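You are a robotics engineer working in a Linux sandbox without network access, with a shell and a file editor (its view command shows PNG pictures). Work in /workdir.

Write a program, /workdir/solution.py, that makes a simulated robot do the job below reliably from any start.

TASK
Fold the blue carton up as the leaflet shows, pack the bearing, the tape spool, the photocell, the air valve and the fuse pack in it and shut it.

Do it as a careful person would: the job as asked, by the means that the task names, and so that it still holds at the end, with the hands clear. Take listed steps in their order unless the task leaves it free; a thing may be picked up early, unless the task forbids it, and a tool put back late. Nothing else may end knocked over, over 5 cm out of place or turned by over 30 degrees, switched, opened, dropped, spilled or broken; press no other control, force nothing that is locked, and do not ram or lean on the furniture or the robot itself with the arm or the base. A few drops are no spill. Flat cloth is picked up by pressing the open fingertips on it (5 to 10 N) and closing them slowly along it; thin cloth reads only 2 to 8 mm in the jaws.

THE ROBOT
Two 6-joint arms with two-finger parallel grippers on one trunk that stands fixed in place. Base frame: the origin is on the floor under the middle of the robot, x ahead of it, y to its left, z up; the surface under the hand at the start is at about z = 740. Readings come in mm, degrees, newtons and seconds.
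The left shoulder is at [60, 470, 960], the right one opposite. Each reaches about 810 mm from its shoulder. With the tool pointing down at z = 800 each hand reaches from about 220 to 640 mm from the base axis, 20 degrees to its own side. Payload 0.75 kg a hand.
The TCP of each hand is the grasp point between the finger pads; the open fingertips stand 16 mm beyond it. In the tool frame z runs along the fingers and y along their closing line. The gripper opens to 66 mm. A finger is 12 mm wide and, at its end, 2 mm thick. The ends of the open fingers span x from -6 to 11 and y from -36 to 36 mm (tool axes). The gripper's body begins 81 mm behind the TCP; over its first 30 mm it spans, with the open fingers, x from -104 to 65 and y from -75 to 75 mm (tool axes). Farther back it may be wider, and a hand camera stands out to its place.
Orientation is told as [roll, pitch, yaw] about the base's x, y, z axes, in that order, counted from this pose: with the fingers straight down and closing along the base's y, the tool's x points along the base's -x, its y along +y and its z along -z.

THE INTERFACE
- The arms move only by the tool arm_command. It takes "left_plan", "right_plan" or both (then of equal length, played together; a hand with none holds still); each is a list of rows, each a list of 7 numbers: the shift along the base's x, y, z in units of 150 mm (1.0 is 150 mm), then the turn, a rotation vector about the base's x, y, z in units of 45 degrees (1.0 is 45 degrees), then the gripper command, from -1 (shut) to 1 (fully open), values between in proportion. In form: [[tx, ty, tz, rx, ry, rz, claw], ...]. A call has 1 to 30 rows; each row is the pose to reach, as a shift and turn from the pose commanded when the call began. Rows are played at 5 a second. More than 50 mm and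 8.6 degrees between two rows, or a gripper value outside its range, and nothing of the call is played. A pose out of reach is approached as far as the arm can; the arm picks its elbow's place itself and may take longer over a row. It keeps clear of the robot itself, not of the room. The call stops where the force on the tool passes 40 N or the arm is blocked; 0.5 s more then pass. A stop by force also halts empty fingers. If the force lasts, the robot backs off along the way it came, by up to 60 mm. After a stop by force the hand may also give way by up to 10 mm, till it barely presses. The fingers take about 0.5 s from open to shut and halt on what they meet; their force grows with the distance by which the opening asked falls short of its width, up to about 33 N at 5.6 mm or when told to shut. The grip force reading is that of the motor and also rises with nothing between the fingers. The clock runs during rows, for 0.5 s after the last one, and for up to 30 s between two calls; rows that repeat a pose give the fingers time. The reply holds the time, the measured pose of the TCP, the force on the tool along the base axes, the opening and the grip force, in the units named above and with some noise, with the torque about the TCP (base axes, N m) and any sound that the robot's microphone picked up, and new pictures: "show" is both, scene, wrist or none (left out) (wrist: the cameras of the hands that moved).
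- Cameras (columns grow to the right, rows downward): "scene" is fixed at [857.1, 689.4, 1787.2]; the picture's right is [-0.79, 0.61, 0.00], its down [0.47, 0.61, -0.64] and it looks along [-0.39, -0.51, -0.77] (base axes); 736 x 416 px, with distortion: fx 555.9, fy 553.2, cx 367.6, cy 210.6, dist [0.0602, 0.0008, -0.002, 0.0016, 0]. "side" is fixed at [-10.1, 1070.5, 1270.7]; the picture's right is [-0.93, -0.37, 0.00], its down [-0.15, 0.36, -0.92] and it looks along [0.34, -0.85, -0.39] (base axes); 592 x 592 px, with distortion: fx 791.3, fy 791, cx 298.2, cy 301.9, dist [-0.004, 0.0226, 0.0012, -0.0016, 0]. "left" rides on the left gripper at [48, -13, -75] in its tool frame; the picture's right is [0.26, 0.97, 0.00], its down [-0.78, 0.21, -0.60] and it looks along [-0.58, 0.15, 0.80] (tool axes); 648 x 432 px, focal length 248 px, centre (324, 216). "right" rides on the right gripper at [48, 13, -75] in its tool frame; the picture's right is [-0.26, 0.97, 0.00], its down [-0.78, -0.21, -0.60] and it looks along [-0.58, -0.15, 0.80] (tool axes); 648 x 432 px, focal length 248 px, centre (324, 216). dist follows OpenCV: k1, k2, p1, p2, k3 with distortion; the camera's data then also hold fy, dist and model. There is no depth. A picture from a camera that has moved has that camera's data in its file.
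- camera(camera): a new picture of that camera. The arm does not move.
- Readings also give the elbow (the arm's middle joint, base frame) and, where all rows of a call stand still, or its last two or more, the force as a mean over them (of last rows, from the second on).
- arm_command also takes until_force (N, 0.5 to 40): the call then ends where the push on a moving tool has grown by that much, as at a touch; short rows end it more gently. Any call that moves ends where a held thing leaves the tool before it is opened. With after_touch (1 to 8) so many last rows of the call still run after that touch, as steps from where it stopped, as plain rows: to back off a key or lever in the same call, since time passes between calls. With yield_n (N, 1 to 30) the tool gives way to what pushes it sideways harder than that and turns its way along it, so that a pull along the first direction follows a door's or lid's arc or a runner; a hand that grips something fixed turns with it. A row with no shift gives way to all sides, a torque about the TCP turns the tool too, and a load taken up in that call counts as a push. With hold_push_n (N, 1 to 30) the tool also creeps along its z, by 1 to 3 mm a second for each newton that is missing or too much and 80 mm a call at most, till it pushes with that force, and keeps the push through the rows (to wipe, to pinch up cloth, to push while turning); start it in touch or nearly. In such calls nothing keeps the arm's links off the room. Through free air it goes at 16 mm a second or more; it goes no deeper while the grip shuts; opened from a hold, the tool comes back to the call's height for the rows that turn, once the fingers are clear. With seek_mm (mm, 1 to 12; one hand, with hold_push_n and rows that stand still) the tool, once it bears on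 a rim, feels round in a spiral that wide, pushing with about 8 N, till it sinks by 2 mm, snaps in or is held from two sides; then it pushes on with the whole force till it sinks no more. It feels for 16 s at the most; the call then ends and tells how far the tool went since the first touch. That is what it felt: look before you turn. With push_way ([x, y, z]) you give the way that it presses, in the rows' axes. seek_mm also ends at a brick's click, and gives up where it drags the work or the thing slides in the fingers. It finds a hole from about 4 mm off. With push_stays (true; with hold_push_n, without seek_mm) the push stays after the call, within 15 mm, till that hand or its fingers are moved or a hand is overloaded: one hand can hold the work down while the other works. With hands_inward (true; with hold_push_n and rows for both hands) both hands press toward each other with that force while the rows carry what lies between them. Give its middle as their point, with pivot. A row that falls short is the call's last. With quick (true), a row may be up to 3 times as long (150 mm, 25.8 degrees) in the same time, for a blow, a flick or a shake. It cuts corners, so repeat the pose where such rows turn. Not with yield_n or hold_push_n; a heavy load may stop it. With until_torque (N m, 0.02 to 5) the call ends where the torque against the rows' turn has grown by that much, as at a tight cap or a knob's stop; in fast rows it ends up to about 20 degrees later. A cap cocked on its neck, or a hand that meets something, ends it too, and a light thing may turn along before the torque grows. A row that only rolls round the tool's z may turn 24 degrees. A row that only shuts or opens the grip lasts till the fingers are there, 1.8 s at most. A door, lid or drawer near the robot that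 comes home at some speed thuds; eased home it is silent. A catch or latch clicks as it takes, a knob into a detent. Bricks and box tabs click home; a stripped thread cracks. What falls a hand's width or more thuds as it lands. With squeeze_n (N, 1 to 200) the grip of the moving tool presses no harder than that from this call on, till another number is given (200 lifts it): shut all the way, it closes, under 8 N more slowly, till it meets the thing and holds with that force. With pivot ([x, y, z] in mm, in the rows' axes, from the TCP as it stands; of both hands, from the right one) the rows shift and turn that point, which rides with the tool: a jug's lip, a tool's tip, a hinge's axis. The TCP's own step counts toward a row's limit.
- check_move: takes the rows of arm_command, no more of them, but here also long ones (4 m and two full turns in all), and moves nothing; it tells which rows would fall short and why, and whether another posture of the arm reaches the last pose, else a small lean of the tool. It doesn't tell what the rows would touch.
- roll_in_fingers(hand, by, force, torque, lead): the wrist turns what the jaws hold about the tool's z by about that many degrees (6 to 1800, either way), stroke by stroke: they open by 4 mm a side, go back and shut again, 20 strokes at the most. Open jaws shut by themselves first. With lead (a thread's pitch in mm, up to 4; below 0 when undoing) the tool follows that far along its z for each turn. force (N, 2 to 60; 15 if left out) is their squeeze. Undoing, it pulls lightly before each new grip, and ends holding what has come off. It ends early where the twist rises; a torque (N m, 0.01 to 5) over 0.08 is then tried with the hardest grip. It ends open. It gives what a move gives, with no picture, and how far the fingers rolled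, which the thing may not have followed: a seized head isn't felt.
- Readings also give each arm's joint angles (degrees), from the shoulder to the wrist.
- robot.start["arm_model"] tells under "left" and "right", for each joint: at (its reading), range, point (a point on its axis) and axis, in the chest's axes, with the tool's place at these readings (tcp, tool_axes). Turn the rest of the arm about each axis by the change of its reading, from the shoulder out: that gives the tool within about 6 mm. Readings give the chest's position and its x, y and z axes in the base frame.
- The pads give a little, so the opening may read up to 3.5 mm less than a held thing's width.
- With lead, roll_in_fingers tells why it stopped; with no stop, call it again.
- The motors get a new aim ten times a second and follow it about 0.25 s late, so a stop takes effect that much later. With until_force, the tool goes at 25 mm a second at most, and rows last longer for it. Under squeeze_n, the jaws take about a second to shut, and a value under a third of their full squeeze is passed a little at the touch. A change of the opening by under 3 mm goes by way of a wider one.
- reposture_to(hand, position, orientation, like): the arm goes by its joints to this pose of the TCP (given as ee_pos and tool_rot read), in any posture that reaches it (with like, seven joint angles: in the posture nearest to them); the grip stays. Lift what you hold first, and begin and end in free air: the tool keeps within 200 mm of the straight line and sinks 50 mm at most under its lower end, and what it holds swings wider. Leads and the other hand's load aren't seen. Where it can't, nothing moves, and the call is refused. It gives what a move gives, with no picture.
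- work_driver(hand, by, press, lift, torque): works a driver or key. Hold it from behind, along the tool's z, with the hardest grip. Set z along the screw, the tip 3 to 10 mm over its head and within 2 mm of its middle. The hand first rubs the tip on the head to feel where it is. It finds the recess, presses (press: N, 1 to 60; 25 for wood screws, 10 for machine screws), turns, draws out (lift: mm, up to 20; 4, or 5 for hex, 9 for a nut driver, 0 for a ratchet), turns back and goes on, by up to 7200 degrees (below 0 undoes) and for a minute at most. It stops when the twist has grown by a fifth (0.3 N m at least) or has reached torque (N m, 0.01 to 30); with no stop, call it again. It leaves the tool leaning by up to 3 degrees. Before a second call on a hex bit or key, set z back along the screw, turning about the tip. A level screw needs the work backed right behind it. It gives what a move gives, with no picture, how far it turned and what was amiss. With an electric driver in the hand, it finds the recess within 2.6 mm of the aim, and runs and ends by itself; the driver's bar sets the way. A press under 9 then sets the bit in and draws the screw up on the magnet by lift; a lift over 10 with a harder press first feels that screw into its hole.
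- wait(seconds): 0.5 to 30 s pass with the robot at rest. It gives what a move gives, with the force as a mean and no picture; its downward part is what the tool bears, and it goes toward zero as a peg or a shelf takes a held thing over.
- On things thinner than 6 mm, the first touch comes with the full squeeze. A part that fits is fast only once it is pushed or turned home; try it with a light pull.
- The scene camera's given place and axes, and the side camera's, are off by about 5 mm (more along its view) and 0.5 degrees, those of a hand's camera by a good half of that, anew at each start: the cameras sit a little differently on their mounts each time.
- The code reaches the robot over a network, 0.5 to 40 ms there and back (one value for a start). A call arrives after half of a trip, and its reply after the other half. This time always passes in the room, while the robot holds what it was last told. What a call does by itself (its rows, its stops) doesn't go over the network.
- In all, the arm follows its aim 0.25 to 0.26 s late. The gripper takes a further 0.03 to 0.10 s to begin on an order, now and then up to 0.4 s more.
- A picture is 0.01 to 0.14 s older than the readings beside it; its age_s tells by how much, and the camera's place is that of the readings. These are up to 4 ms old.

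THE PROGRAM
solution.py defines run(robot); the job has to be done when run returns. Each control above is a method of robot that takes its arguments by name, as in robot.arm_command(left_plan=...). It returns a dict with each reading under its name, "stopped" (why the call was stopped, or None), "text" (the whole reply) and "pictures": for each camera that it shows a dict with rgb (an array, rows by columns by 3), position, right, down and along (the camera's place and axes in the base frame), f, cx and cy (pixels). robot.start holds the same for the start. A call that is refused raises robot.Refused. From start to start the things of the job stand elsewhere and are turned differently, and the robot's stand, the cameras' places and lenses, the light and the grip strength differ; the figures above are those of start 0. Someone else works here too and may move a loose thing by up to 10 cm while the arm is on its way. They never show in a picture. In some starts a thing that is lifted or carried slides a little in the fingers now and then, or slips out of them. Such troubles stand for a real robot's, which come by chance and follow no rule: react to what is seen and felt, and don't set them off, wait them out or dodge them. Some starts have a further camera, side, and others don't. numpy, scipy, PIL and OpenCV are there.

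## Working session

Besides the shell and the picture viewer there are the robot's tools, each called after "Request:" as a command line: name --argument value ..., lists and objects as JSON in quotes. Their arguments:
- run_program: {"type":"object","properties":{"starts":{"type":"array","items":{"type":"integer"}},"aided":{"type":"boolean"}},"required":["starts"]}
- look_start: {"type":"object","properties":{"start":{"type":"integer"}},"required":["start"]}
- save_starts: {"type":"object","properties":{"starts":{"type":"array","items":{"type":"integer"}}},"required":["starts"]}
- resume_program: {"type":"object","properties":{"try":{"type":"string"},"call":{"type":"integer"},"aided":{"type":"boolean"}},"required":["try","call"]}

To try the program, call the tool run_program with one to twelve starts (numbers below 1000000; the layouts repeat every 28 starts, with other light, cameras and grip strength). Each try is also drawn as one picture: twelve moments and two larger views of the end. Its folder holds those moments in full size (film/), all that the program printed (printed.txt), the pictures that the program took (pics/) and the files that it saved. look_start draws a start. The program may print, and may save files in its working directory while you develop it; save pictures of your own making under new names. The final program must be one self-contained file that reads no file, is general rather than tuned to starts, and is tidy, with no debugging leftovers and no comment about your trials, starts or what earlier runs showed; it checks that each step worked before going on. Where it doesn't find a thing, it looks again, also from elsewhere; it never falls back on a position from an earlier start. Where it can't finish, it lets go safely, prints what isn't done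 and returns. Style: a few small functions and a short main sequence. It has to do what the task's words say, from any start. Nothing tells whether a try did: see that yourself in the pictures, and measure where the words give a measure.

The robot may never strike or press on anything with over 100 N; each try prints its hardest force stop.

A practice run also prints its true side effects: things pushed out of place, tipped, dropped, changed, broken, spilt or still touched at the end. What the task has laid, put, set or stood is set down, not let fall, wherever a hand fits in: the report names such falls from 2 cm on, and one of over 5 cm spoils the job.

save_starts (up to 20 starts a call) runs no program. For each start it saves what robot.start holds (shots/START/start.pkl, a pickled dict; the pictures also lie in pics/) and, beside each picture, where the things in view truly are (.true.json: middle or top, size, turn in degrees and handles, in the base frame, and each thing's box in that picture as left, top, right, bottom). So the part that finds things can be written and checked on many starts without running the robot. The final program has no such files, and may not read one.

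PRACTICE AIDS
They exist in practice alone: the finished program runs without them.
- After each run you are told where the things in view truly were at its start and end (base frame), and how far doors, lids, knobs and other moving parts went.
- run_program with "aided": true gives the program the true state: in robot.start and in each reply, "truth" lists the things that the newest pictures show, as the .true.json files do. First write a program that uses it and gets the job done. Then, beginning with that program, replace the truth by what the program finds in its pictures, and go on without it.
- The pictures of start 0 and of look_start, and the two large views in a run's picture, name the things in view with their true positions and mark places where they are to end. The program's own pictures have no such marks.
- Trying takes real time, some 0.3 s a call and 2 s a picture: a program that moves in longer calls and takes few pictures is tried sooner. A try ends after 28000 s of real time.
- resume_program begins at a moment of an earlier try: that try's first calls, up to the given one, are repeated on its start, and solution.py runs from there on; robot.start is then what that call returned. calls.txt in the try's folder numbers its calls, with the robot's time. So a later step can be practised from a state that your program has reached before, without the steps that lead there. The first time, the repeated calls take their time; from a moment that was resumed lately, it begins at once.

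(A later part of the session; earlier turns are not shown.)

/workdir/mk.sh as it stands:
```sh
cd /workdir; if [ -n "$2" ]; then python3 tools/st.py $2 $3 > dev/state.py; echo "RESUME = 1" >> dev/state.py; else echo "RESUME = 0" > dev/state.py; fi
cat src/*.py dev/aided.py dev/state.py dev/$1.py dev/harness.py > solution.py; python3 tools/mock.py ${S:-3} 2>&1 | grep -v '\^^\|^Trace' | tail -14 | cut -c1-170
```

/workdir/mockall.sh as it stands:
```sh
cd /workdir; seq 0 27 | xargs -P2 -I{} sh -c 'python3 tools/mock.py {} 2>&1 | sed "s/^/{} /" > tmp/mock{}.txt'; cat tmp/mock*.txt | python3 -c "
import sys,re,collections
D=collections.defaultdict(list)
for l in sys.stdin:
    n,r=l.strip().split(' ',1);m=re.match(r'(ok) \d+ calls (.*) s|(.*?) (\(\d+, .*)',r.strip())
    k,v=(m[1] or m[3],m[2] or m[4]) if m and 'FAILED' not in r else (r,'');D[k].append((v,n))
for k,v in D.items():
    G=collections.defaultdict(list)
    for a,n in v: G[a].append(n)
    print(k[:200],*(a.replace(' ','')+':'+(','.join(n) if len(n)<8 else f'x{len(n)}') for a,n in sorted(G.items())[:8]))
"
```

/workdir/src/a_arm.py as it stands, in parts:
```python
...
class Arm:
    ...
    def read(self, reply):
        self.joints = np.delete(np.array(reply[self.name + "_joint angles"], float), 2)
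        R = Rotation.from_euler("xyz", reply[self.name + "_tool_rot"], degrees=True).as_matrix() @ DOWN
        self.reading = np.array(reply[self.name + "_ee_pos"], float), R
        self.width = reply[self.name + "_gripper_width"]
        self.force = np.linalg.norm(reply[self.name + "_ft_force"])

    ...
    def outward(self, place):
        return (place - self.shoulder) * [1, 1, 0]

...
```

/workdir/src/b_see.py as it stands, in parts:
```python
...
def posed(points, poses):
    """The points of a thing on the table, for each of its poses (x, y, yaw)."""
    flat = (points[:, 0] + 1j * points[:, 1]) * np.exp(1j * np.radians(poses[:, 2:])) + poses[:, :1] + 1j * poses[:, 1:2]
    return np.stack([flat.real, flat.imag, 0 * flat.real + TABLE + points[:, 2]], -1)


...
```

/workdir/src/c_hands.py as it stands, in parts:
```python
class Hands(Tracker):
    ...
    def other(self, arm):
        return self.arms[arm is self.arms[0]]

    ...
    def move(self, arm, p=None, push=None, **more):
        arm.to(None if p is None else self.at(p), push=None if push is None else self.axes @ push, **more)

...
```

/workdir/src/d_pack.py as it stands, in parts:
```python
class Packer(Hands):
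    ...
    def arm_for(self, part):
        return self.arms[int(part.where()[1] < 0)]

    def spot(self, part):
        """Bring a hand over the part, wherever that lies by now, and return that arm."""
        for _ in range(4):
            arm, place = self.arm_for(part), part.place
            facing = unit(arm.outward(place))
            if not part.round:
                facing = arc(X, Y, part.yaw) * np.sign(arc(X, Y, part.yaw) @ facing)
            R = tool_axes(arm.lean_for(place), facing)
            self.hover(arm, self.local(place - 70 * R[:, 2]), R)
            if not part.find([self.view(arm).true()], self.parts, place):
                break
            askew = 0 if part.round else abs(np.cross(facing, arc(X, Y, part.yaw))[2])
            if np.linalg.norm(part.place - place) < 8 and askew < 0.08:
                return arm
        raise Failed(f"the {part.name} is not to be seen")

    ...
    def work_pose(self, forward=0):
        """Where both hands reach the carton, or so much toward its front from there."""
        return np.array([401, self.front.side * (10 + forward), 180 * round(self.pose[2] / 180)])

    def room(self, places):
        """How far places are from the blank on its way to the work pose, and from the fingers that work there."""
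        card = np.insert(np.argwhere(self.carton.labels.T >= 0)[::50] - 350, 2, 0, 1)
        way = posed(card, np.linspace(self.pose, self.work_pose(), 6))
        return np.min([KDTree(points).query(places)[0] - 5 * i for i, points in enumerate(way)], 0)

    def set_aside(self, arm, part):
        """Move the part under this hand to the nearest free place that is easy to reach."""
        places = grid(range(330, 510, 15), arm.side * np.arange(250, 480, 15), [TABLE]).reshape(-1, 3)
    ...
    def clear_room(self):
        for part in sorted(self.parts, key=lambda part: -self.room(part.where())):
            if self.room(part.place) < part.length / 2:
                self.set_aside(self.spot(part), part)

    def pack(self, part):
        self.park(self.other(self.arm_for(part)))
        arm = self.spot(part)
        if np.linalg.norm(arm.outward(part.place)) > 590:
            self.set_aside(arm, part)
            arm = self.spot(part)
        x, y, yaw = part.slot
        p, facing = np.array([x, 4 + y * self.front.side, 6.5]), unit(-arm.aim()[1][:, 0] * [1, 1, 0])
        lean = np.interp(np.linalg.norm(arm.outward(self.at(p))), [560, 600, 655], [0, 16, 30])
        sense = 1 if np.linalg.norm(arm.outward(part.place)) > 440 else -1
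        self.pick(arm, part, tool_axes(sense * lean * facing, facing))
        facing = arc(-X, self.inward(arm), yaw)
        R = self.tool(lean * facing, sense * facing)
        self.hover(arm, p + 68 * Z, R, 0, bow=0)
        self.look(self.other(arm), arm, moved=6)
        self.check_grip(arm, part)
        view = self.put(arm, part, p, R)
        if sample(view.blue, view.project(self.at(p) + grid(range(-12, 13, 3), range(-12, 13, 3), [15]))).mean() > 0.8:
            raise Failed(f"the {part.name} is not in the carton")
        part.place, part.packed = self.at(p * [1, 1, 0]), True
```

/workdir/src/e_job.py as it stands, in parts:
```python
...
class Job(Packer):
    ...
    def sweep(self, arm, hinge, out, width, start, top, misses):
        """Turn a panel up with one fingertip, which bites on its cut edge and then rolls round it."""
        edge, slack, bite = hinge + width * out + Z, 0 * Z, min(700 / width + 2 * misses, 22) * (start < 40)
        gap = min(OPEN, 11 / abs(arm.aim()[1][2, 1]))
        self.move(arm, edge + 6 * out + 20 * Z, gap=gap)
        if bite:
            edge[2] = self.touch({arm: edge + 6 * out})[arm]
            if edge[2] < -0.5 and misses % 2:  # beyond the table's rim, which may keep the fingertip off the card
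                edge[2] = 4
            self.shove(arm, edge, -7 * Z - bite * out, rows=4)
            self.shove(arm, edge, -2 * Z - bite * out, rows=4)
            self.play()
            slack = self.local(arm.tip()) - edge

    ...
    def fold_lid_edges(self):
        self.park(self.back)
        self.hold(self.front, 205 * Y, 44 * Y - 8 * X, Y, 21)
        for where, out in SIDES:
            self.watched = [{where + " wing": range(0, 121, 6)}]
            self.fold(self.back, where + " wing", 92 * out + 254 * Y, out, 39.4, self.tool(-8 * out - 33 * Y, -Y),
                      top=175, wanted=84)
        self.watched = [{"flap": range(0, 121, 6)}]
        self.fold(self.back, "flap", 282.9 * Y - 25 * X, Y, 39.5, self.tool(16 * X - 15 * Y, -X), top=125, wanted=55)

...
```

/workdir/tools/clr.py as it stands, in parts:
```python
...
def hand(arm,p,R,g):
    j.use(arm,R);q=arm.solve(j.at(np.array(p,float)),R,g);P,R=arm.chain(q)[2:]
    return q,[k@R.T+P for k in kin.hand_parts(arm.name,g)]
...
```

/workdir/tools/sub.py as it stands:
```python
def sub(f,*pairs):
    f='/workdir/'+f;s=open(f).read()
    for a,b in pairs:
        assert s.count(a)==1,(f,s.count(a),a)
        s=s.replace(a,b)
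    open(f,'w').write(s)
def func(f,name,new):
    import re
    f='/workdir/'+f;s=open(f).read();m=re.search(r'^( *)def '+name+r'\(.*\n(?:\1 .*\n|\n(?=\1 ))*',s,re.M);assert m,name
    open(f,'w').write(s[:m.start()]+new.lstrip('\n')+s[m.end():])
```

```bash
cd /workdir && cat > tmp/e.py <<'EOF'
exec(open('tools/sub.py').read())
sub('src/e_job.py',('min(700 / width + 2 * misses, 22)','min(740 / width + 3 * misses, 28)'),
('''        self.move(arm, edge + 6 * out + 20 * Z, gap=gap)
''','''        self.move(self.other(arm), push=-max(16, bite) * Z)
        self.move(arm, edge + 6 * out + 20 * Z, gap=gap)
'''),('44 * Y - 8 * X, Y, 21)','44 * Y - 8 * X, Y)'),('282.9 * Y - 25 * X','282.9 * Y + 10 * X'))
func('src/d_pack.py','room','''
    def room(self, places):
        """How far places are from the blank on its way to the work pose, and from where the raised lid hinders a hand."""
        card = np.insert(np.argwhere(self.carton.labels.T >= 0)[::50] - 350, 2, 0, 1)
        way = posed(card, np.linspace(self.pose, self.work_pose(), 6))
        from_lid = np.linalg.norm(places[..., :2] - self.work_pose(-95)[:2], axis=-1) - 180
        return np.min([from_lid] + [KDTree(points).query(places)[0] - 5 * i for i, points in enumerate(way)], 0)
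''')
sub('src/d_pack.py',('''            if self.room(part.place) < part.length / 2:
''','''            if self.room(part.place) < part.length / 2 or self.is_far(part):
'''),('''        if np.linalg.norm(arm.outward(part.place)) > 590:
''','''        if self.is_far(part):
'''),('''    def spot(self, part):''','''    def is_far(self, part):
        return np.linalg.norm(self.arm_for(part).outward(part.place)) > 590

    def spot(self, part):'''))
EOF
python3 tmp/e.py; S=26 sh mk.sh all;  sh mockall.sh 2>&1 | tail -30 | cut -c1-200
```

```text
ok 176 calls 504 s
  clear_room.set_aside.pick left limit (12, [36, 65, 40, 0, 46, 0])
  centre.slide.touch right limit (7, [14, 67, 34, 0, 69, 0])
  centre.slide left limit (14, [64, 65, 40, 0, 57, 0])
  fold_sides.fold.sweep.touch left limit (15, [32, 65, 47, 44, 58, -75])
  fold_sides.fold.sweep left limit (16, [32, 64, 48, 45, 57, -76])
  fold_lid_edges.fold.sweep.touch left limit (16, [40, 23, 136, 110, 21, -158])
  fold_lid_edges.fold.sweep left limit (17, [40, 23, 135, 109, 21, -157])
  fold_lid_edges.fold.sweep hands (0, (4, 6))
  fold_lid_edges.fold hands (0, (4, 6))
  pack.pick left jump/q3 (44, 122)
  pack left jump/q3 (57, 122)
  pack.put left limit (15, [58, 64, 43, -26, 52, 56])
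ok 447:25 449:17 455:20 457:12,8 458:0,6 459:10,7 461:3 464:14,2
fold_sides.fold.sweep.touch right limit (15,[32,65,47,44,58,-75]):x26
fold_lid_edges.fold.sweep.touch right limit (16,[40,23,136,110,21,-158]):x26
fold_lid_edges.fold.sweep right limit (17,[40,23,135,109,21,-157]):x26
fold_lid_edges.fold.sweep hands (0,(4,6)):20,26 (0,(6,4)):x26
fold_lid_edges.fold hands (0,(4,6)):20,26 (0,(6,4)):x26
pack.put right limit (13,[59,65,40,-22,63,67]):24 (14,[59,65,40,-22,63,67]):16,23,25 (16,[59,64,42,-23,62,-111]):x22
clear_room.set_aside.pick left limit (11,[23,66,43,-2,35,1]):23 (12,[36,65,40,0,46,0]):26 (14,[16,65,42,0,43,0]):4 (14,[33,65,40,0,50,0]):1 (17,[25,64,42,0,50,30]):13 (19,[16,63,42,0,59,0]):7
fold_sides.fold.sweep right limit (16,[32,64,48,44,57,-76]):2,22,24,9 (16,[32,64,48,45,57,-76]):11,15,18,19,27,4
pack.pick left limit (15,[21,64,39,0,75,45]):25 (19,[25,63,41,0,74,0]):12
centre.slide.touch right limit (10,[26,66,36,0,66,-1]):23 (17,[47,64,41,0,61,-2]):9 (18,[28,63,41,0,66,-1]):2 (18,[32,63,42,0,62,-2]):22 (18,[39,64,41,0,65,-1]):15 (7,[14,67,34,0,69,0]):26
fold_sides.fold.sweep.touch left limit (15,[32,65,47,44,58,-75]):20,26
fold_lid_edges.fold.sweep.touch left limit (16,[40,23,136,110,21,-158]):20,26
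fold_lid_edges.fold.sweep left limit (17,[40,23,135,109,21,-157]):20,26
pack.put left limit (15,[58,64,43,-26,52,56]):26 (19,[59,63,46,-27,51,-121]):20
clear_room.set_aside.pick right limit (20,[22,63,42,0,56,-50]):24
centre.slide left limit (14,[64,65,40,0,57,0]):26
fold_sides.fold.sweep left limit (16,[32,64,48,45,57,-76]):26
pack.pick left jump/q3 (44,122):26
pack left jump/q3 (57,122):26
centre.slide right limit (20,[48,63,42,0,60,-1]):9
```

```bash
cd /workdir && wc -l src/*.py && cat src/a_arm.py
```

```text
  272 src/a_arm.py
  282 src/b_see.py
   76 src/b_things.py
   86 src/c_hands.py
  165 src/d_pack.py
  341 src/e_job.py
   25 src/f_main.py
 1247 total
import contextlib
import copy
import functools
import re

import cv2
import numpy as np
from scipy.ndimage import binary_dilation, binary_opening, map_coordinates, maximum_filter
from scipy.optimize import approx_fprime
from scipy.spatial import KDTree
from scipy.spatial.transform import Rotation

X, Y, Z = np.eye(3)
TABLE = 740.0
OPEN = 66.0
TRIES = 4
SIDES = ("near", X), ("far", -X)
DOWN = np.diag([-1.0, 1.0, -1.0])
TIP = np.array([4.0, 0.0, 16.0])
LINKS = np.array([[0, 0, 0], [59.55, 0, 300], [0, 0, 200], [0, 0, 100], [0, 0, 104.7], [0, 0, 95]])
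LIMITS = np.array([[-175, -104, 2, -175, -105, -175], [175, 70, 178, 175, 126, 175]])
STIFFNESS = np.radians([75, 275, 290, 76, 160, 10.4])


class Failed(Exception):
    """A step did not do what it should."""


def unit(v):
    return v / np.linalg.norm(v, axis=-1, keepdims=True)


def turn(degrees):
    """Rotation matrix of a rotation vector."""
    return cv2.Rodrigues(np.radians(degrees))[0]


def turn_of(R):
    return np.degrees(Rotation.from_matrix(R).as_rotvec())


def arc(a, b, degrees):
    """The direction so many degrees from a toward b."""
    return a * np.cos(np.radians(degrees)) + b * np.sin(np.radians(degrees))


def wrap(degrees):
    return (degrees + 180) % 360 - 180


def tool_axes(lean, facing):
    """Tool axes with the fingers leaning so many degrees toward x and y, and the camera looking that way."""
    z = unit(np.tan(np.radians(lean)) - Z)
    y = unit(np.cross(facing, z))
    return np.stack([np.cross(y, z), y, z], 1)


class Arm:
    """One arm. Moves are queued in true coordinates, with sag, friction and a wanted push fed forward."""

    def __init__(self, name, reply):
        self.name, self.side = name, 1 if name == "left" else -1
        self.shoulder = np.array([60.0, 470.0 * self.side, 960.0])
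        self.error, self.fingers = np.zeros(19), None
        self.read(reply)
        self.halt()
        self.sent, self.gap, self.point, self.finger, self.lags = self.reading, OPEN, TIP, 0, []

    def halt(self):
        """Drop what is queued, and go on from where the arm is."""
        self.q, self.way, self.push, self.rows = self.joints, np.zeros(6), 0 * Z, []

    def resume(self, rows):
        """Queue these rows anew, after a stop has set the command to where the arm is."""
        still = copy.copy(self)
        still.halt()
        self.sent, self.rows = self.chain(self.joints - still.lag())[2:], []
        for row in rows:
            self.add_row(*row)

    def read(self, reply):
        self.joints = np.delete(np.array(reply[self.name + "_joint angles"], float), 2)
        R = Rotation.from_euler("xyz", reply[self.name + "_tool_rot"], degrees=True).as_matrix() @ DOWN
        self.reading = np.array(reply[self.name + "_ee_pos"], float), R
        self.width = reply[self.name + "_gripper_width"]
        self.force = np.linalg.norm(reply[self.name + "_ft_force"])

    def chain(self, q):
        """Joint points, joint axes, TCP and tool axes of the nominal arm."""
        p, R, points, axes = self.shoulder, np.eye(3), [], []
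        roll = -self.side * Z
        for angle, axis, link in zip(q, (roll, Y, Y, roll, Y, roll), LINKS):
            points.append(p)
            axes.append(R @ axis)
            R = R @ turn(axis * angle)
            p = p + R @ link
        return np.array(points), np.array(axes), p, R

    def inverse(self, p, R):
        wrist = p - LINKS[4:, 2].sum() * R[:, 2] - self.shoulder
        a, b, d = np.linalg.norm(LINKS[1]), LINKS[2:4, 2].sum(), np.linalg.norm(wrist)
        if d > a + b - 1:
            raise Failed("out of reach")
        kink = np.arctan2(LINKS[1, 0], LINKS[1, 2])
        q1 = np.arctan2(wrist[1], wrist[0])
        q2 = np.arccos(wrist[2] / d) - np.arccos((a * a + d * d - b * b) / (2 * a * d)) - kink
        q3 = np.pi - np.arccos((a * a + b * b - d * d) / (2 * a * b)) + kink
        M = Rotation.from_euler("ZY", [q1, q2 + q3]).as_matrix().T @ R
        q4, q5, q6 = np.arctan2(M[1, 2], M[0, 2]), np.arccos(min(M[2, 2], 1)), np.arctan2(M[2, 1], -M[2, 0])
        both = np.degrees([[q1, q2, q3, q4, q5, q6], [q1, q2, q3, q4 + np.pi, -q5, q6 + np.pi]])
        return wrap(both * [-self.side, 1, 1, -self.side, 1, -self.side])

    def true_tool(self, q, error):
        """Tool pose with joint offsets, a shifted and tilted mount and longer links."""
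        points, _, p, R = self.chain(q + error[:6])
        p = p + unit(points[2] - points[1]) * error[11] + unit(points[4] - points[2]) * error[12]
        tilt = turn([*error[9:11], 0])
        return self.shoulder + error[6:9] + tilt @ (p - self.shoulder), tilt @ R

    def true_view(self, view, error, wobble=np.zeros(6)):
        """A view of this hand's camera, from where that truly is. The wobble shifts and turns the hand further."""
        (p0, R0), (p, R) = self.chain(view.joints)[2:], self.true_tool(view.joints, error)
        R, view = turn(wobble[3:]) @ R, copy.copy(view)
        view.position = p + wobble[:3] + R @ ((view.position - p0) @ R0 + error[13:16])
        view.axes = R @ turn(error[16:]) @ R0.T @ view.axes
        return view

    def outward(self, place):
        return (place - self.shoulder) * [1, 1, 0]

    def strain(self, place):
        """How far a place lies beyond easy reach, or too near the robot's stand."""
        return max(np.linalg.norm(self.outward(place)) - 590, 320 - place[0])

    def lean_for(self, place):
        """How the fingers must lean to reach a place on the table."""
        out = self.outward(place)
        return unit(out) * np.interp(np.linalg.norm(out), [560, 640, 675, 725], [0, 17, 28, 46])

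    def trailing(self, place):
        """Tool axes with which a fingertip slides on the table without digging in."""
        out = self.outward(place)
        return tool_axes(self.lean_for(place) + unit(out) * np.interp(np.linalg.norm(out), [380, 540], [-22, 0]), out)

    def offset(self, gap):
        return self.point + Y * self.finger * gap / 2

    def aim(self):
        """Where the working point is wanted, and the tool's axes."""
        p, R = self.true_tool(self.q, self.error)
        return p + R @ self.offset(self.gap), R

    def tip(self):
        """Where the working point is."""
        p, R = self.true_tool(self.joints, self.error)
        return p + self.reading[0] - self.chain(self.joints)[2] + R @ self.offset(self.width)

    def solve(self, p, R, gap, near=None):
        """Joint readings that truly put the working point at p."""
        p = p - R @ self.offset(gap)
        p1, R1 = p, R
        for _ in range(3):
            both = self.inverse(p1, R1) - self.error[:6]
            q = both[0 if near is None else np.abs(both - near).sum(1).argmin()]
            p2, R2 = self.true_tool(q, self.error)
            p1, R1 = p1 + p - p2, R @ R2.T @ R1
        if (q < LIMITS[0]).any() or (q > LIMITS[1]).any():
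            raise Failed("beyond a joint's range")
        return q

    def loads(self):
        """Per joint, the terms that its lag is made of: offset, weight, friction and friction under weight."""
        points, axes, _, R = self.chain(self.q)
        masses = (points[1] + points[2]) / 2, (points[2] + points[4]) / 2, points[4] + R @ [-12, 0, 100]
        weight = np.zeros(6)
        for mass, n in zip(masses, (2, 3, 6)):
            weight[:n] += (np.cross(mass - points[:n], -0.00785 * Z) * axes[:n]).sum(1)
        return np.stack([np.ones(6), weight, -self.way, -self.way * abs(weight)], 1)

    def lag(self):
        """How far each joint will rest from its command, by a prior and by the free moves so far."""
        prior = np.array([[0, 0, .11, 0], [.1, .11, .15, .08], [.1, .11, .15, .1],
                          [0, .55, .23, 0], [0, .55, .2, 0], [0, 0, .2, 0]])
        A = np.tile(np.diag((0.12 / np.array([.15, .05, .12, .03])) ** 2), (6, 1, 1))
        b = np.einsum("jab,jb->ja", A, prior)
        for loads, lag in self.lags:
            loads = loads * (abs(loads[:, 2:3]) > 0.95)
            A, b = A + loads[:, :, None] * loads[:, None], b + loads * lag[:, None]
        return (self.loads() * np.linalg.solve(A, b[..., None])[..., 0]).sum(1)

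    def queue(self, q, gap, push):
        self.way = np.clip(self.way + (q - self.q) / 0.1, -1, 1)
        self.q, self.gap, self.push = q, gap, push
        points, axes, p, R = self.chain(q)
        torque = np.cross(axes, p + R @ self.offset(gap) - points) @ push / 1000
        self.add_row(*self.chain(q - self.lag() + torque / STIFFNESS)[2:], gap)

    def add_row(self, p, R, gap):
        p0, R0 = self.rows[-1][:2] if self.rows else self.sent
        spin = turn_of(R @ R0.T)
        n = int(max(np.linalg.norm(p - p0) / 48, np.linalg.norm(spin) / 8.4)) + 1
        self.rows += [(p0 + (p - p0) * k / n, turn(spin * k / n) @ R0, gap) for k in range(1, n + 1)]

    def to(self, p=None, R=None, gap=None, push=None, step=20, rows=1):
        """Queue a straight move; what is left out stays."""
        (p0, R0), gap0, push0 = self.aim(), self.gap, self.push
        p, R, gap, push = (old if new is None else new for old, new in zip((p0, R0, gap0, push0), (p, R, gap, push)))
        spin = turn_of(R @ R0.T)
        n = max(rows, int(max(np.linalg.norm(p - p0) / step, np.linalg.norm(spin) / 7)) + 1)
        for k in np.arange(1, n + 1) / n:
            g = gap0 + (gap - gap0) * k
            self.queue(self.solve(p0 + (p - p0) * k, turn(spin * k) @ R0, g, self.q), g, push0 + (push - push0) * k)

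    def by(self, shift, **more):
        self.to(self.aim()[0] + shift, **more)

    def fly(self, p, R, gap, bulge=0 * Z):
        """Queue a move by the joints through free air, bowed out by bulge and easing in at its end."""
        q0, q1 = self.q, self.solve(p, R, gap)
        p, R = self.true_tool((q0 + q1) / 2, self.error)
        bow = (self.inverse(p + bulge, R)[0] - self.inverse(p, R)[0]) * [1, 1, 1, 0, 0, 0]

        def joints(k):
            return q0 + (q1 - q0) * k + 4 * k * (1 - k) * bow
        poses = [self.chain(joints(k))[2:] for k in np.linspace(0, 1, 9)]
        n = int(8 * max(max(np.linalg.norm(a[0] - b[0]) / 42, np.linalg.norm(turn_of(a[1] @ b[1].T)) / 8)
                        for a, b in zip(poses, poses[1:]))) + 1
        for k in [*range(1, n), n - 0.4, n - 0.1, n]:
            self.queue(joints(k / n), gap, 0 * Z)


class Rig:
    """The robot with its two arms."""

    def __init__(self, robot):
        self.robot, self.lost, self.clicks = robot, True, 0
        self.arms = [Arm(name, robot.start) for name in ("left", "right")]

    def play(self, free=False, show="none", **options):
        """Play what the arms have queued, together. Moves that end in free air teach the joints' lag."""
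        moving = [arm for arm in self.arms if arm.rows]
        while any(arm.rows for arm in moving):
            queued = {arm: arm.rows or [(*arm.sent, arm.gap)] for arm in moving}
            plans, n = {}, min(30, max(map(len, queued.values())))
            for arm, rows in queued.items():
                rows, arm.rows = (rows + rows[-1:] * n)[:n], rows[n:]
                p0, R0 = arm.sent
                plans[arm.name + "_plan"] = [np.r_[(p - p0) / 150, turn_of(R @ R0.T) / 45, gap / 33 - 1].tolist()
                                             for p, R, gap in rows]
                arm.sent = rows[-1][:2]
            last = not any(arm.rows for arm in moving)
            reply = self.robot.arm_command(**plans, show=show if last else "none", **options)
            self.clicks += reply["text"].count("click")
            for arm in self.arms:
                arm.read(reply)
            if reply["stopped"] or "out of reach" in reply["text"]:
                why, self.lost = reply["stopped"] or "out of reach", True
                slip = re.search(r"row (\d+).*left the tool", why)
                for arm, rows in queued.items():
                    arm.resume(rows[min(int(slip[1]), len(rows)) - 1:] if slip else [])
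                if not slip:
                    raise Failed(why)
        for arm in (arm for arm in moving if free and not arm.push.any()):
            lags = arm.joints - arm.inverse(*arm.sent)
            arm.lags += [(arm.loads(), lag) for lag in lags if np.abs(lag - arm.lag()).max() < 1]
        return reply

    def repose(self, arm, p):
        """Bring an arm to a pose with the fingers down, at which its command is known exactly."""
        arm.q, arm.push, arm.sent = arm.inverse(p, DOWN)[0], 0 * Z, (p, DOWN)
        arm.read(self.robot.reposture_to(hand=arm.name, position=p.tolist(), orientation=[0, 0, 0],
                                         like=np.insert(arm.q, 2, 0).tolist()))
```

```bash
cd /workdir && cat src/b_see.py
```

```text
def grid(*axes):
    return np.stack(np.meshgrid(*axes, indexing="ij"), -1).astype(float)


def along(line, step):
    """Points spaced along a polyline, clear of its corners, and the direction at each."""
    pairs = [(a + unit(b - a) * s, unit(b - a)) for a, b in zip(line, line[1:])
             for s in np.arange(step / 2, np.linalg.norm(b - a) - step / 3, step)]
    return np.array(pairs).transpose(1, 0, 2)


def sample(image, pixels):
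    return map_coordinates(image, [pixels[..., 1], pixels[..., 0]], order=1, output=float)


class View:
    """A picture with its camera, and which of its pixels are carton blue, and which table or cut card."""

    def __init__(self, reply, arm=None):
        picture = reply["pictures"][arm.name if arm else "scene"]
        self.arm, self.joints = arm, arm and arm.joints
        self.position = np.array(picture["position"], float)
        self.axes = np.array([picture[key] for key in ("right", "down", "along")], float).T
        self.lens = np.array([[picture["f"], 0, picture["cx"]], [0, picture.get("fy", picture["f"]), picture["cy"]], Z])
        rgb = cv2.undistort(picture["rgb"], self.lens, np.array(picture.get("dist", np.zeros(5)), float))
        self.rgb = cv2.GaussianBlur(rgb.astype(np.float32), (0, 0), 0.7) + 8
        red, _, blue = self.rgb.transpose(2, 0, 1)
        self.tint, self.blue, self.warm = blue - red, blue > 1.45 * red, (red > 1.1 * blue) & (red > 85)

    def shades(self):
        """The colours as shares of the table's colour, with the carton and the hand's own fingers painted out."""
        table = np.median(self.rgb[self.warm], 0) if self.warm.any() else 160
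        hidden = binary_opening(self.blue, iterations=2) | (self.arm.fingers if self.arm else False)
        return np.where(binary_dilation(hidden, iterations=4)[..., None], 0.85, self.rgb / table).astype(np.float32)

    def true(self):
        return self.arm.true_view(self, self.arm.error)

    def project(self, points):
        p = (points - self.position) @ self.axes @ self.lens.T
        return p[..., :2] / np.maximum(p[..., 2:], 1e-3)

    def rays(self, pixels):
        return np.insert(pixels, 2, 1, -1) @ np.linalg.inv(self.lens).T @ self.axes.T

    def lift(self, pixels, height):
        """The points, so high above the table, that these pixels show."""
        rays = self.rays(pixels)
        return self.position + rays * (TABLE + height - self.position[2]) / np.minimum(rays[..., 2:], -1e-3)

    def normals(self, points, tangents):
        return unit(self.project(points + tangents) - self.project(points)) @ [[0, -1], [1, 0]]

    def blue_ends(self, pixels, normals, reach):
        """How far along each normal the blue ends, and whether it does."""
        steps = np.arange(-reach - 2, reach + 3)
        line = pixels[:, None] + steps[:, None] * normals[:, None]
        tint, blue, warm = (sample(image, line) for image in (self.tint, self.blue, self.warm))
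        steps, drop = steps[2:-2], np.maximum(tint[:, 1:-3] - tint[:, 3:-1], 0.01)
        score = drop * (blue[:, :-4] > 0.5) * (warm[:, 4:] > 0.5) / (1 + 2 * abs(steps) / reach)
        drop = drop ** 2 * (abs(steps - steps[score.argmax(1), None]) <= 2)
        return drop @ steps / drop.sum(1), score.max(1) > 0


def camera_shift(view, brightest):
    """How far the hand's camera sits from its given place, by the outline of the open fingers."""
    p, R = view.arm.chain(view.joints)[2:]
    light = np.log(np.clip(brightest, 60, 130))
    finger = np.array([[-4.9, 33, -4], [-1.2, 33, 16.3], [8.4, 33, 16.3], [8.4, 34.9, 16.3], [13.2, 41.8, -4]])
    points, tangents = np.hstack([along(finger, 2), along(finger[::-1] * [1, -1, 1], 2)]) @ R.T
    across, best = view.normals(p + points, tangents), 0 * Z
    for step, width in ((1.2, 2.5), (0.2, 1)):
        def contrast(shifts):
            pixels = view.project(p + points - (shifts @ R.T)[:, None])
            return (sample(light, pixels + width * across) - sample(light, pixels - width * across)).sum(1)
        best = best_of(contrast, best + step * grid(*[range(-9, 10)] * 3))
    return best


def blank():
    """The carton's panels: name, parent and outline in the flat blank. An outline begins and ends on its crease."""
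    middle = [("base", "base", [[96.5, -81.6], [96.5, 81.6]]),
              ("front wall", "base", [[96.5, -81.6], [96.5, -129.6]]),
              ("wall top", "front wall", [[94.5, -129.6], [93.9, -136.3]]),
              ("inner wall", "wall top", [[93.9, -136.3], [91.1, -182.7], [71.6, -182.7], [69.1, -185.7],
                                          [38.5, -185.7], [36.1, -182.7]]),
              ("back wall", "base", [[96.5, 81.6], [96.5, 129.7]]),
              ("lid", "back wall", [[92, 129.7], [92, 282.9]]),
              ("flap", "lid", [[86.8, 282.9], [74.9, 322.4]])]
    panels = [(name, parent, half + [[-x, y] for x, y in half[::-1]]) for name, parent, half in middle]
    for where, sign in (("near", 1), ("far", -1)):
        panels += [(f"{where} {name}", parent, np.array(outline) * [sign, 1]) for name, parent, outline in (
            ("side", "base", [[96.5, -78.3], [144.7, -78.3], [144.7, 78.3], [96.5, 78.3]]),
            ("front ear", where + " side", [[100, -78.3], [100, -138], [133, -138], [142.8, -118], [142.8, -78.3]]),
            ("back ear", where + " side", [[100, 78.3], [100, 135], [132.3, 135], [142.5, 115], [142.5, 78.3]]),
            ("wing", "lid", [[92, 136.7], [105.5, 142.2], [118, 156], [131.4, 180.6], [131.4, 261], [92, 276.5]]))]
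    return [(name, parent, np.insert(np.array(outline, float), 2, 1.5, 1)) for name, parent, outline in panels]


class Carton:
    """The carton's shape in its own frame, and the edges that a camera sees of it."""

    def __init__(self):
        self.names, parents, self.outlines = zip(*blank())
        self.parents, self.angles = [self.names.index(name) for name in parents], np.zeros(len(parents))
        self.labels, self.hinges, rims = np.full((700, 700), -1, np.int16), [], []
        for i, outline in enumerate(self.outlines):
            cv2.fillPoly(self.labels, [np.round(outline[:, :2] + 350).astype(np.int32)], i)
            axis = unit(outline[0] - outline[-1])
            sense = np.sign(np.cross(axis, outline.mean(0) - outline[0])[2])
            self.hinges.append(axis * sense)
            points, tangents = along(np.vstack([outline, outline[:1]]), 4)
            rims.append((np.full(len(points), i), points, tangents * sense))
        self.owner, self.points, self.tangents = map(np.concatenate, zip(*rims))
        self.cut = self.panel_at(self.points + 2 * np.cross(self.tangents, Z)) < 0

    def __getitem__(self, name):
        return self.angles[self.names.index(name)]

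    def __setitem__(self, name, angle):
        self.angles[self.names.index(name)] = angle

    def panel_at(self, points):
        column, row = np.clip(np.round(points[..., :2] + 350), 0, 699).astype(int).T
        return self.labels[row, column].T

    def family(self, names):
        """Which panels are these or hang on them, apart from the ears, which bend easily."""
        family = np.isin(self.names, names)
        for i, parent in enumerate(self.parents):
            family[i] |= family[parent] and not self.names[i].endswith(" ear")
        return family

    def frames(self, angles):
        R, t = np.tile(np.eye(3), (len(angles), 1, 1)), np.zeros((len(angles), 3))
        for i, (parent, outline) in enumerate(zip(self.parents[1:], self.outlines[1:]), 1):
            R[i] = R[parent] @ turn(self.hinges[i] * angles[i])
            t[i] = t[parent] + (R[parent] - R[i]) @ outline[0]
        return R, t

    def bent(self, points, owner, angles):
        R, t = self.frames(angles)
        return np.einsum("nab,nb->na", R[owner], points) + t[owner]

    def top(self):
        points = self.bent(self.points, self.owner, self.angles)
        return points[points[:, 2].argmax()] * [0, 1, 1]

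    def hits(self, eye, rays):
        """For each panel and ray, at what multiple of the ray they meet."""
        depths = []
        for i, (R, t) in enumerate(zip(*self.frames(self.angles))):
            start, ways = (eye - t) @ R, rays @ R
            depth = (1.5 - start[2]) / (ways[:, 2] + 1e-9)
            depths.append(np.where((depth > 0) & (self.panel_at(start + depth[:, None] * ways) == i), depth, np.inf))
        return np.array(depths)

    def edges(self, view, chosen=slice(None)):
        """Where the blue should end in a view: points of the flat blank, their panels, pixels and outward normals."""
        owner = self.owner[chosen]
        R, t = (frame[owner] for frame in self.frames(self.angles))
        eye = np.einsum("na,nab->nb", view.position - t, R) - self.points[chosen]
        flat = self.points[chosen] + 1.5 * np.sign(eye) * Z
        points = self.bent(flat, owner, self.angles)
        pixels = view.project(points)
        normals = view.normals(points, np.einsum("nab,nb->na", R, self.tangents[chosen]))
        normals *= -np.sign(eye[:, 2:] * np.linalg.det(view.axes))
        cut = self.cut[chosen] & ((unit(eye) * np.cross(self.tangents[chosen], Z)).sum(1) > 0.3)
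        free = np.isinf(self.hits(view.position, view.rays(pixels + 4 * normals)).min(0))
        seen = (cut | free) & (self.hits(view.position, points - view.position).min(0) > 0.98)
        return flat[seen], owner[seen], pixels[seen], normals[seen]

    def agreement(self, view, chosen=slice(None)):
        """How many points of the edges the picture bears out, less those that it contradicts."""
        _, _, pixels, normals = self.edges(view, chosen)
        off, found = view.blue_ends(pixels, normals, 8)
        line = pixels[:, None] + np.arange(-8, 9)[:, None] * normals[:, None]
        plain = np.maximum(sample(view.blue, line).min(1), sample(view.warm, line).min(1))
        return (found / (1 + (off / 6) ** 2) - plain).sum()

    def measure(self, views, ranges):
        """Set the creases named to those of their angles that agree best with the views."""
        chosen = self.family(list(ranges))[self.owner]
        creases = [self.names.index(name) for name in ranges]
        before, trials, scores = self.angles[creases], grid(*ranges.values()).reshape(-1, len(ranges)), []
        for trial in trials:
            self.angles[creases] = trial
            sunk = max(0, -4 - self.bent(self.points, self.owner, self.angles)[chosen, 2].min())
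            scores.append(sum(self.agreement(view, chosen) for view in views) - abs(trial - before).sum() / 50 - 3 * sunk)
        self.angles[creases] = trials[np.argmax(scores)]


def posed(points, poses):
    """The points of a thing on the table, for each of its poses (x, y, yaw)."""
    flat = (points[:, 0] + 1j * points[:, 1]) * np.exp(1j * np.radians(poses[:, 2:])) + poses[:, :1] + 1j * poses[:, 1:2]
    return np.stack([flat.real, flat.imag, 0 * flat.real + TABLE + points[:, 2]], -1)


def best_of(score, trials):
    trials = trials.reshape(-1, 3)
    return trials[np.concatenate([score(part) for part in np.array_split(trials, len(trials) // 3000 + 1)]).argmax()]


def find_carton(carton, views):
    """The pose at which the carton, folded as it is, has the most blue inside its cut edges and table outside."""
    rim = np.flatnonzero(carton.cut)[::5]
    points = np.vstack([carton.bent(carton.points[rim] + out * np.cross(carton.tangents[rim], Z), carton.owner[rim],
                                    carton.angles) for out in (-12, 12)])

    def score(poses):
        blue = sum(sample(view.blue - 1.0 * view.warm, view.project(posed(points, poses))) for view in views)
        return blue @ np.repeat([1, -1], len(rim))
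    rough = [best_of(score, grid(range(270, 560, 16), range(-290, 300, 16), range(yaw - 84, yaw + 85, 8))) for yaw in (0, 180)]
    fine = np.array([best_of(score, pose + grid(range(-16, 17, 4), range(-20, 21, 4), range(-6, 7, 2))) for pose in rough])
    carton.dbg = score(fine), len(points)  # dev
    return best_of(score, fine)


def carton_frame(pose):
    """Origin and axes of the carton's frame: X toward the robot, Y toward the lid, Z up from the table."""
    R = turn(Z * pose[2])
    return np.array([*pose[:2], TABLE]), R * [-np.sign(R[0, 0]), 1, 1]


class Tracker(Rig):
    """Keeps one estimate of the arms' errors and the carton's pose and creases, corrected by each picture."""

    def __init__(self, robot):
        super().__init__(robot)
        self.carton, self.watched = Carton(), []
        arm = [1, 1, 1, 2.5, 2.5, 2.5, 5, 5, 3, .5, .5, 2, 2, .5, .4, .8, .3, .3, .3]
        self.doubt = np.diag(np.r_[arm, arm, np.full(18, 0.05)] ** 2)
        self.place([400, 0, 180])

    def place(self, pose, wobble=0 * Z):
        self.pose = np.array(pose, float)
        origin, self.axes = carton_frame(self.pose)
        self.origin = origin - wobble
        self.front, self.back = self.arms if self.axes[1, 1] < 0 else self.arms[::-1]

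    def state(self):
        return np.r_[self.arms[0].error, self.arms[1].error, self.pose, self.carton.angles, np.zeros(6)]

    def placed(self, view, state):
        """A hand's view in the carton's frame."""
        origin, axes = carton_frame(state[38:41])
        view = view.arm.true_view(view, state[19 * self.arms.index(view.arm):][:19], state[56:])
        view.position, view.axes = (view.position - origin) @ axes, axes.T @ view.axes
        return view

    def measure(self, views):
        for ranges in self.watched:
            self.carton.measure([self.placed(view, self.state()) for view in views], ranges)

    def fit(self, view, moved):
        """Fit the estimate to a view, if that shows the carton, which may have moved so far."""
        carton, x, x0 = copy.copy(self.carton), self.state(), self.state()
        creases = 6 * np.isin(carton.names, sum(map(list, self.watched), [])) + (abs(carton.angles) > 5)
        doubt = np.diag(np.r_[np.zeros(38), moved, moved, moved / 3, creases, [0.8] * 3, [0.2] * 3] ** 2)
        doubt[:56, :56] += self.doubt
        prior = np.linalg.inv(doubt)
        for reach in (40, 30, 20, 14, 9, 6, 4, 4)[0 if doubt.diagonal()[[4, 23, 40]].max() > 2 else 2:]:
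            flat, owner, pixels, normals = carton.edges(self.placed(view, x))
            off, found = view.blue_ends(pixels, normals, reach)
            if found.sum() < 15:
                self.stats = int(found.sum()), 0, x[56:]  # dev
                return False
            J = approx_fprime(x, lambda x: (self.placed(view, x).project(carton.bent(flat, owner, x[41:56]))
                                            * normals).sum(1), 1e-4)
            weighed = J.T * found / (1 + (4 * off / reach) ** 2) / (0.7 + reach / 4) ** 2
            x = x + np.linalg.solve(prior + weighed @ J, weighed @ off - prior @ (x - x0))
            carton.angles = x[41:56]
        self.stats = int(found.sum()), round(carton.agreement(self.placed(view, x))), x[56:]  # dev
        if carton.agreement(self.placed(view, x)) < 0.5 * found.sum():
            return False
        self.arms[0].error, self.arms[1].error, self.carton.angles = x[:19], x[19:38], x[41:56]
        self.doubt = np.linalg.inv(prior + weighed @ J)[:56, :56]
        self.place(x[38:41], x[56:59])
        return True
```

```bash
cd /workdir && cat src/b_things.py src/c_hands.py
```

```text
def hues(shades):
    """Colours on a scale on which hue counts for more than brightness, and glare not at all."""
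    light = np.log(shades)
    grey = light.mean(2, keepdims=True)
    return cv2.GaussianBlur((3 * (light - grey) + 0.4 * np.minimum(grey, 0)).astype(np.float32), (0, 0), 0.6)


def likeness(image, stencil):
    """At each place, the mean of how well the pattern and how well the colours match."""
    misfit = cv2.matchTemplate(image, stencil, cv2.TM_SQDIFF) / (stencil ** 2).sum()
    return (cv2.matchTemplate(image, stencil, cv2.TM_CCOEFF_NORMED) + 1 - misfit) / 2


class Part:
    """A part to pack. Its top is told by patches: x, radius or half sizes, and colour in percent of the table's."""

    def __init__(self, name, size, slot, *patches):
        self.name, self.slot, self.patches = name, np.array(slot, float), patches
        self.length, self.width, self.height = size
        self.round, self.place, self.yaw, self.packed = self.length == self.width, None, 0, False

    def where(self):
        if self.place is None:
            raise Failed(f"the {self.name} is not to be seen")
        return self.place

    def stencil(self, yaw, step, n):
        x, y = np.moveaxis(grid(*[range(-n * step - step // 2, n * step + step // 2 + 1)] * 2) @ turn(Z * yaw)[:2, :2], 2, 0)
        colours = np.full((*x.shape, 3), 85.0)
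        for middle, half, colour in self.patches:
            if np.isscalar(half):
                colours[np.hypot(x - middle, y) < half] = colour
            else:
                colours[(abs(x - middle) < half[0]) & (abs(y) < half[1])] = colour
        return hues(cv2.resize(colours / 100, (2 * n + 1,) * 2, interpolation=cv2.INTER_AREA))

    def scores(self, view, middle, half, step, yaws):
        """A grid of places about the middle, and how like the part the view is at each place and yaw."""
        n = int((self.length / 2 + 9) / step)
        places = grid(*(m + step * np.arange(-h // step - n, h // step + n) for m, h in zip(middle, half)), [TABLE])[:, :, 0]
        pixels = view.project(places + self.height * Z).astype(np.float32)
        top = hues(cv2.remap(view.shades, pixels, None, cv2.INTER_LINEAR, borderValue=(0.85, 0.85, 0.85)))
        scores = np.dstack([likeness(top, self.stencil(yaw, step, n)) for yaw in (yaws[:1] if self.round else yaws)])
        return places[n:-n, n:-n], scores * (0.6 + 0.4 * unit(view.position - places[n:-n, n:-n])[..., 2:])

    def find(self, views, others, middle, half=(140, 140)):
        """Note the place and yaw, away from the other parts, at which the best few views agree on the part."""
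        places, scores = zip(*(self.scores(view, middle, half, 3, range(0, 360, 20)) for view in views))
        near = np.array([maximum_filter(score.max(2), 7) + score.max(2) / 100 for score in scores])
        support = np.sort(near, 0)[-3:].mean(0)
        for other in others:
            if other is not self and other.place is not None:
                support[np.linalg.norm(places[0] - other.place, axis=2) < 30] = 0
        i, j = np.unravel_index(support.argmax(), support.shape)
        best = near[:, i, j].argmax()
        yaw = 20 * maximum_filter(scores[best], (7, 7, 1))[i, j].argmax()
        places, scores = self.scores(views[best], places[0][i, j], (15, 15), 1, range(yaw - 16, yaw + 17, 2))
        self.dbg = support, near[:, i, j]  # dev
        i, j, k = np.unravel_index(scores.argmax(), scores.shape)
        self.score = scores.max()  # dev
        self.place, self.yaw = places[i, j] if scores.max() > 0.45 else None, yaw - 16 + 2 * k
        return self.place is not None


def parts():
    steel, black, port = (72, 76, 88), (33, 35, 42), (54, 49, 40)
    return [Part("tape spool", (54, 54, 18), (-59, -23, 14), (0, 27, (100, 36, 38)), (0, 12, (48, 40, 42))),
            Part("photocell", (72, 32, 19), (54, -27, 90),
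                 (30, (6, 4), steel), (0, (24, 16), (118, 105, 32)), (0, (17, 7), (60, 61, 50))),
            Part("fuse pack", (60, 40, 19), (44, 38, 0), (0, (31, 20), (38, 70, 51))),
            Part("bearing", (47, 47, 18), (-2, -27, 0),
                 (0, 23.5, steel), (0, 18.5, (38, 42, 51)), (0, 13, steel), (0, 9, (28, 28, 28))),
            Part("air valve", (78, 26, 21), (-38, 38, 0),
                 (-14, (25, 13), (92, 97, 113)), (25, (14, 13), black), (-26, 6, port), (-4, 6, port))]


class Hands(Tracker):
    """Basic moves, given in the carton's frame."""

    def at(self, p):
        return self.origin + self.axes @ p

    def local(self, p):
        return (p - self.origin) @ self.axes

    def tool(self, lean, facing):
        return tool_axes(self.axes @ lean, self.axes @ facing)

    def other(self, arm):
        return self.arms[arm is self.arms[0]]

    def inward(self, arm):
        return Y if arm is self.front else -Y

    def use(self, arm, R, out=0 * Z):
        """Work with the lower corner of the fingertip on the side toward out, or of both."""
        arm.point = TIP + X * np.clip(-40 * R[2, 0], -5.5, 5.5)
        arm.finger = np.sign(R[:, 1] @ self.axes @ out)

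    def move(self, arm, p=None, push=None, **more):
        arm.to(None if p is None else self.at(p), push=None if push is None else self.axes @ push, **more)

    def shove(self, arm, p, push, **more):
        """Move with a push on the card, which the other hand, holding it, meets."""
        self.move(arm, p, push, **more)
        holder = self.other(arm)
        self.move(holder, push=push * [-0.6, -0.6, 0] + holder.push * Z, rows=max(1, len(arm.rows) - len(holder.rows)))

    def rise(self, arm, height=80):
        if arm.push.any():
            arm.to(push=0 * Z)
        arm.by(Z * max(0, TABLE + height - arm.aim()[0][2]), step=25)

    def hover(self, arm, p, R, gap=OPEN, out=0 * Z, bow=1):
        """Fly to p, clear of the parts and the walls, and over the lid if that stands in between."""
        start, R0, top = self.local(arm.aim()[0]), arm.aim()[1], self.carton.top()
        height = np.clip(top[2] + 24, 45, 76)
        self.rise(arm, height)
        self.use(arm, R, out)
        if top[2] > 120 and (start - top)[1] * (p - top)[1] < 0:
            for end in (start, p):
                arm.fly(self.at(top + 60 * np.sign(end - top) * Y + 35 * Z), R, gap)
        bow = min(bow, np.linalg.norm((p - start)[:2]) / 150 + np.linalg.norm(turn_of(R @ R0.T)) / 90)
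        arm.fly(self.at(p + Z * max(0, height - p[2])), R, gap, bow * (top[2] < 120) * (50 * arm.side * Y + 40 * Z))
        self.move(arm, p)

    def park(self, arm):
        inward = self.inward(arm)
        self.hover(arm, 50 * Y - 280 * inward + 130 * Z, self.tool(10 * inward, inward))

    def hold(self, arm, p, lean, facing, force=16):
        """Press the card down with shut fingers."""
        self.hover(arm, p + 45 * Z, self.tool(lean, facing), 0)
        self.play(free=True)
        self.move(arm, p + 12 * Z)
        self.move(arm, p + 4 * Z, rows=2)
        self.move(arm, push=-force * Z, rows=2)
        self.play()

    def touch(self, places):
        """Set fingertips down on the table, and return the heights at which they meet it."""
        for arm, p in places.items():
            self.move(arm, p, step=10)
            self.move(arm, push=-7 * Z, rows=2)
        self.play()
        return {arm: self.local(arm.tip())[2] for arm in places}

    def view(self, arm):
        return View(self.play(free=True, show="wrist"), arm)

    def look(self, *arms, moved=2):
        """Finish the moves queued, and measure the carton with these hands' cameras."""
        for arm in arms:
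            if not arm.rows:
                arm.to()
        reply = self.play(free=True, show="wrist")
        views = [View(reply, arm) for arm in arms]
        self.measure(views)
        if not any([self.fit(view, moved * (view is views[0])) for view in views]):
            raise Failed("the carton is not as it was expected")
```

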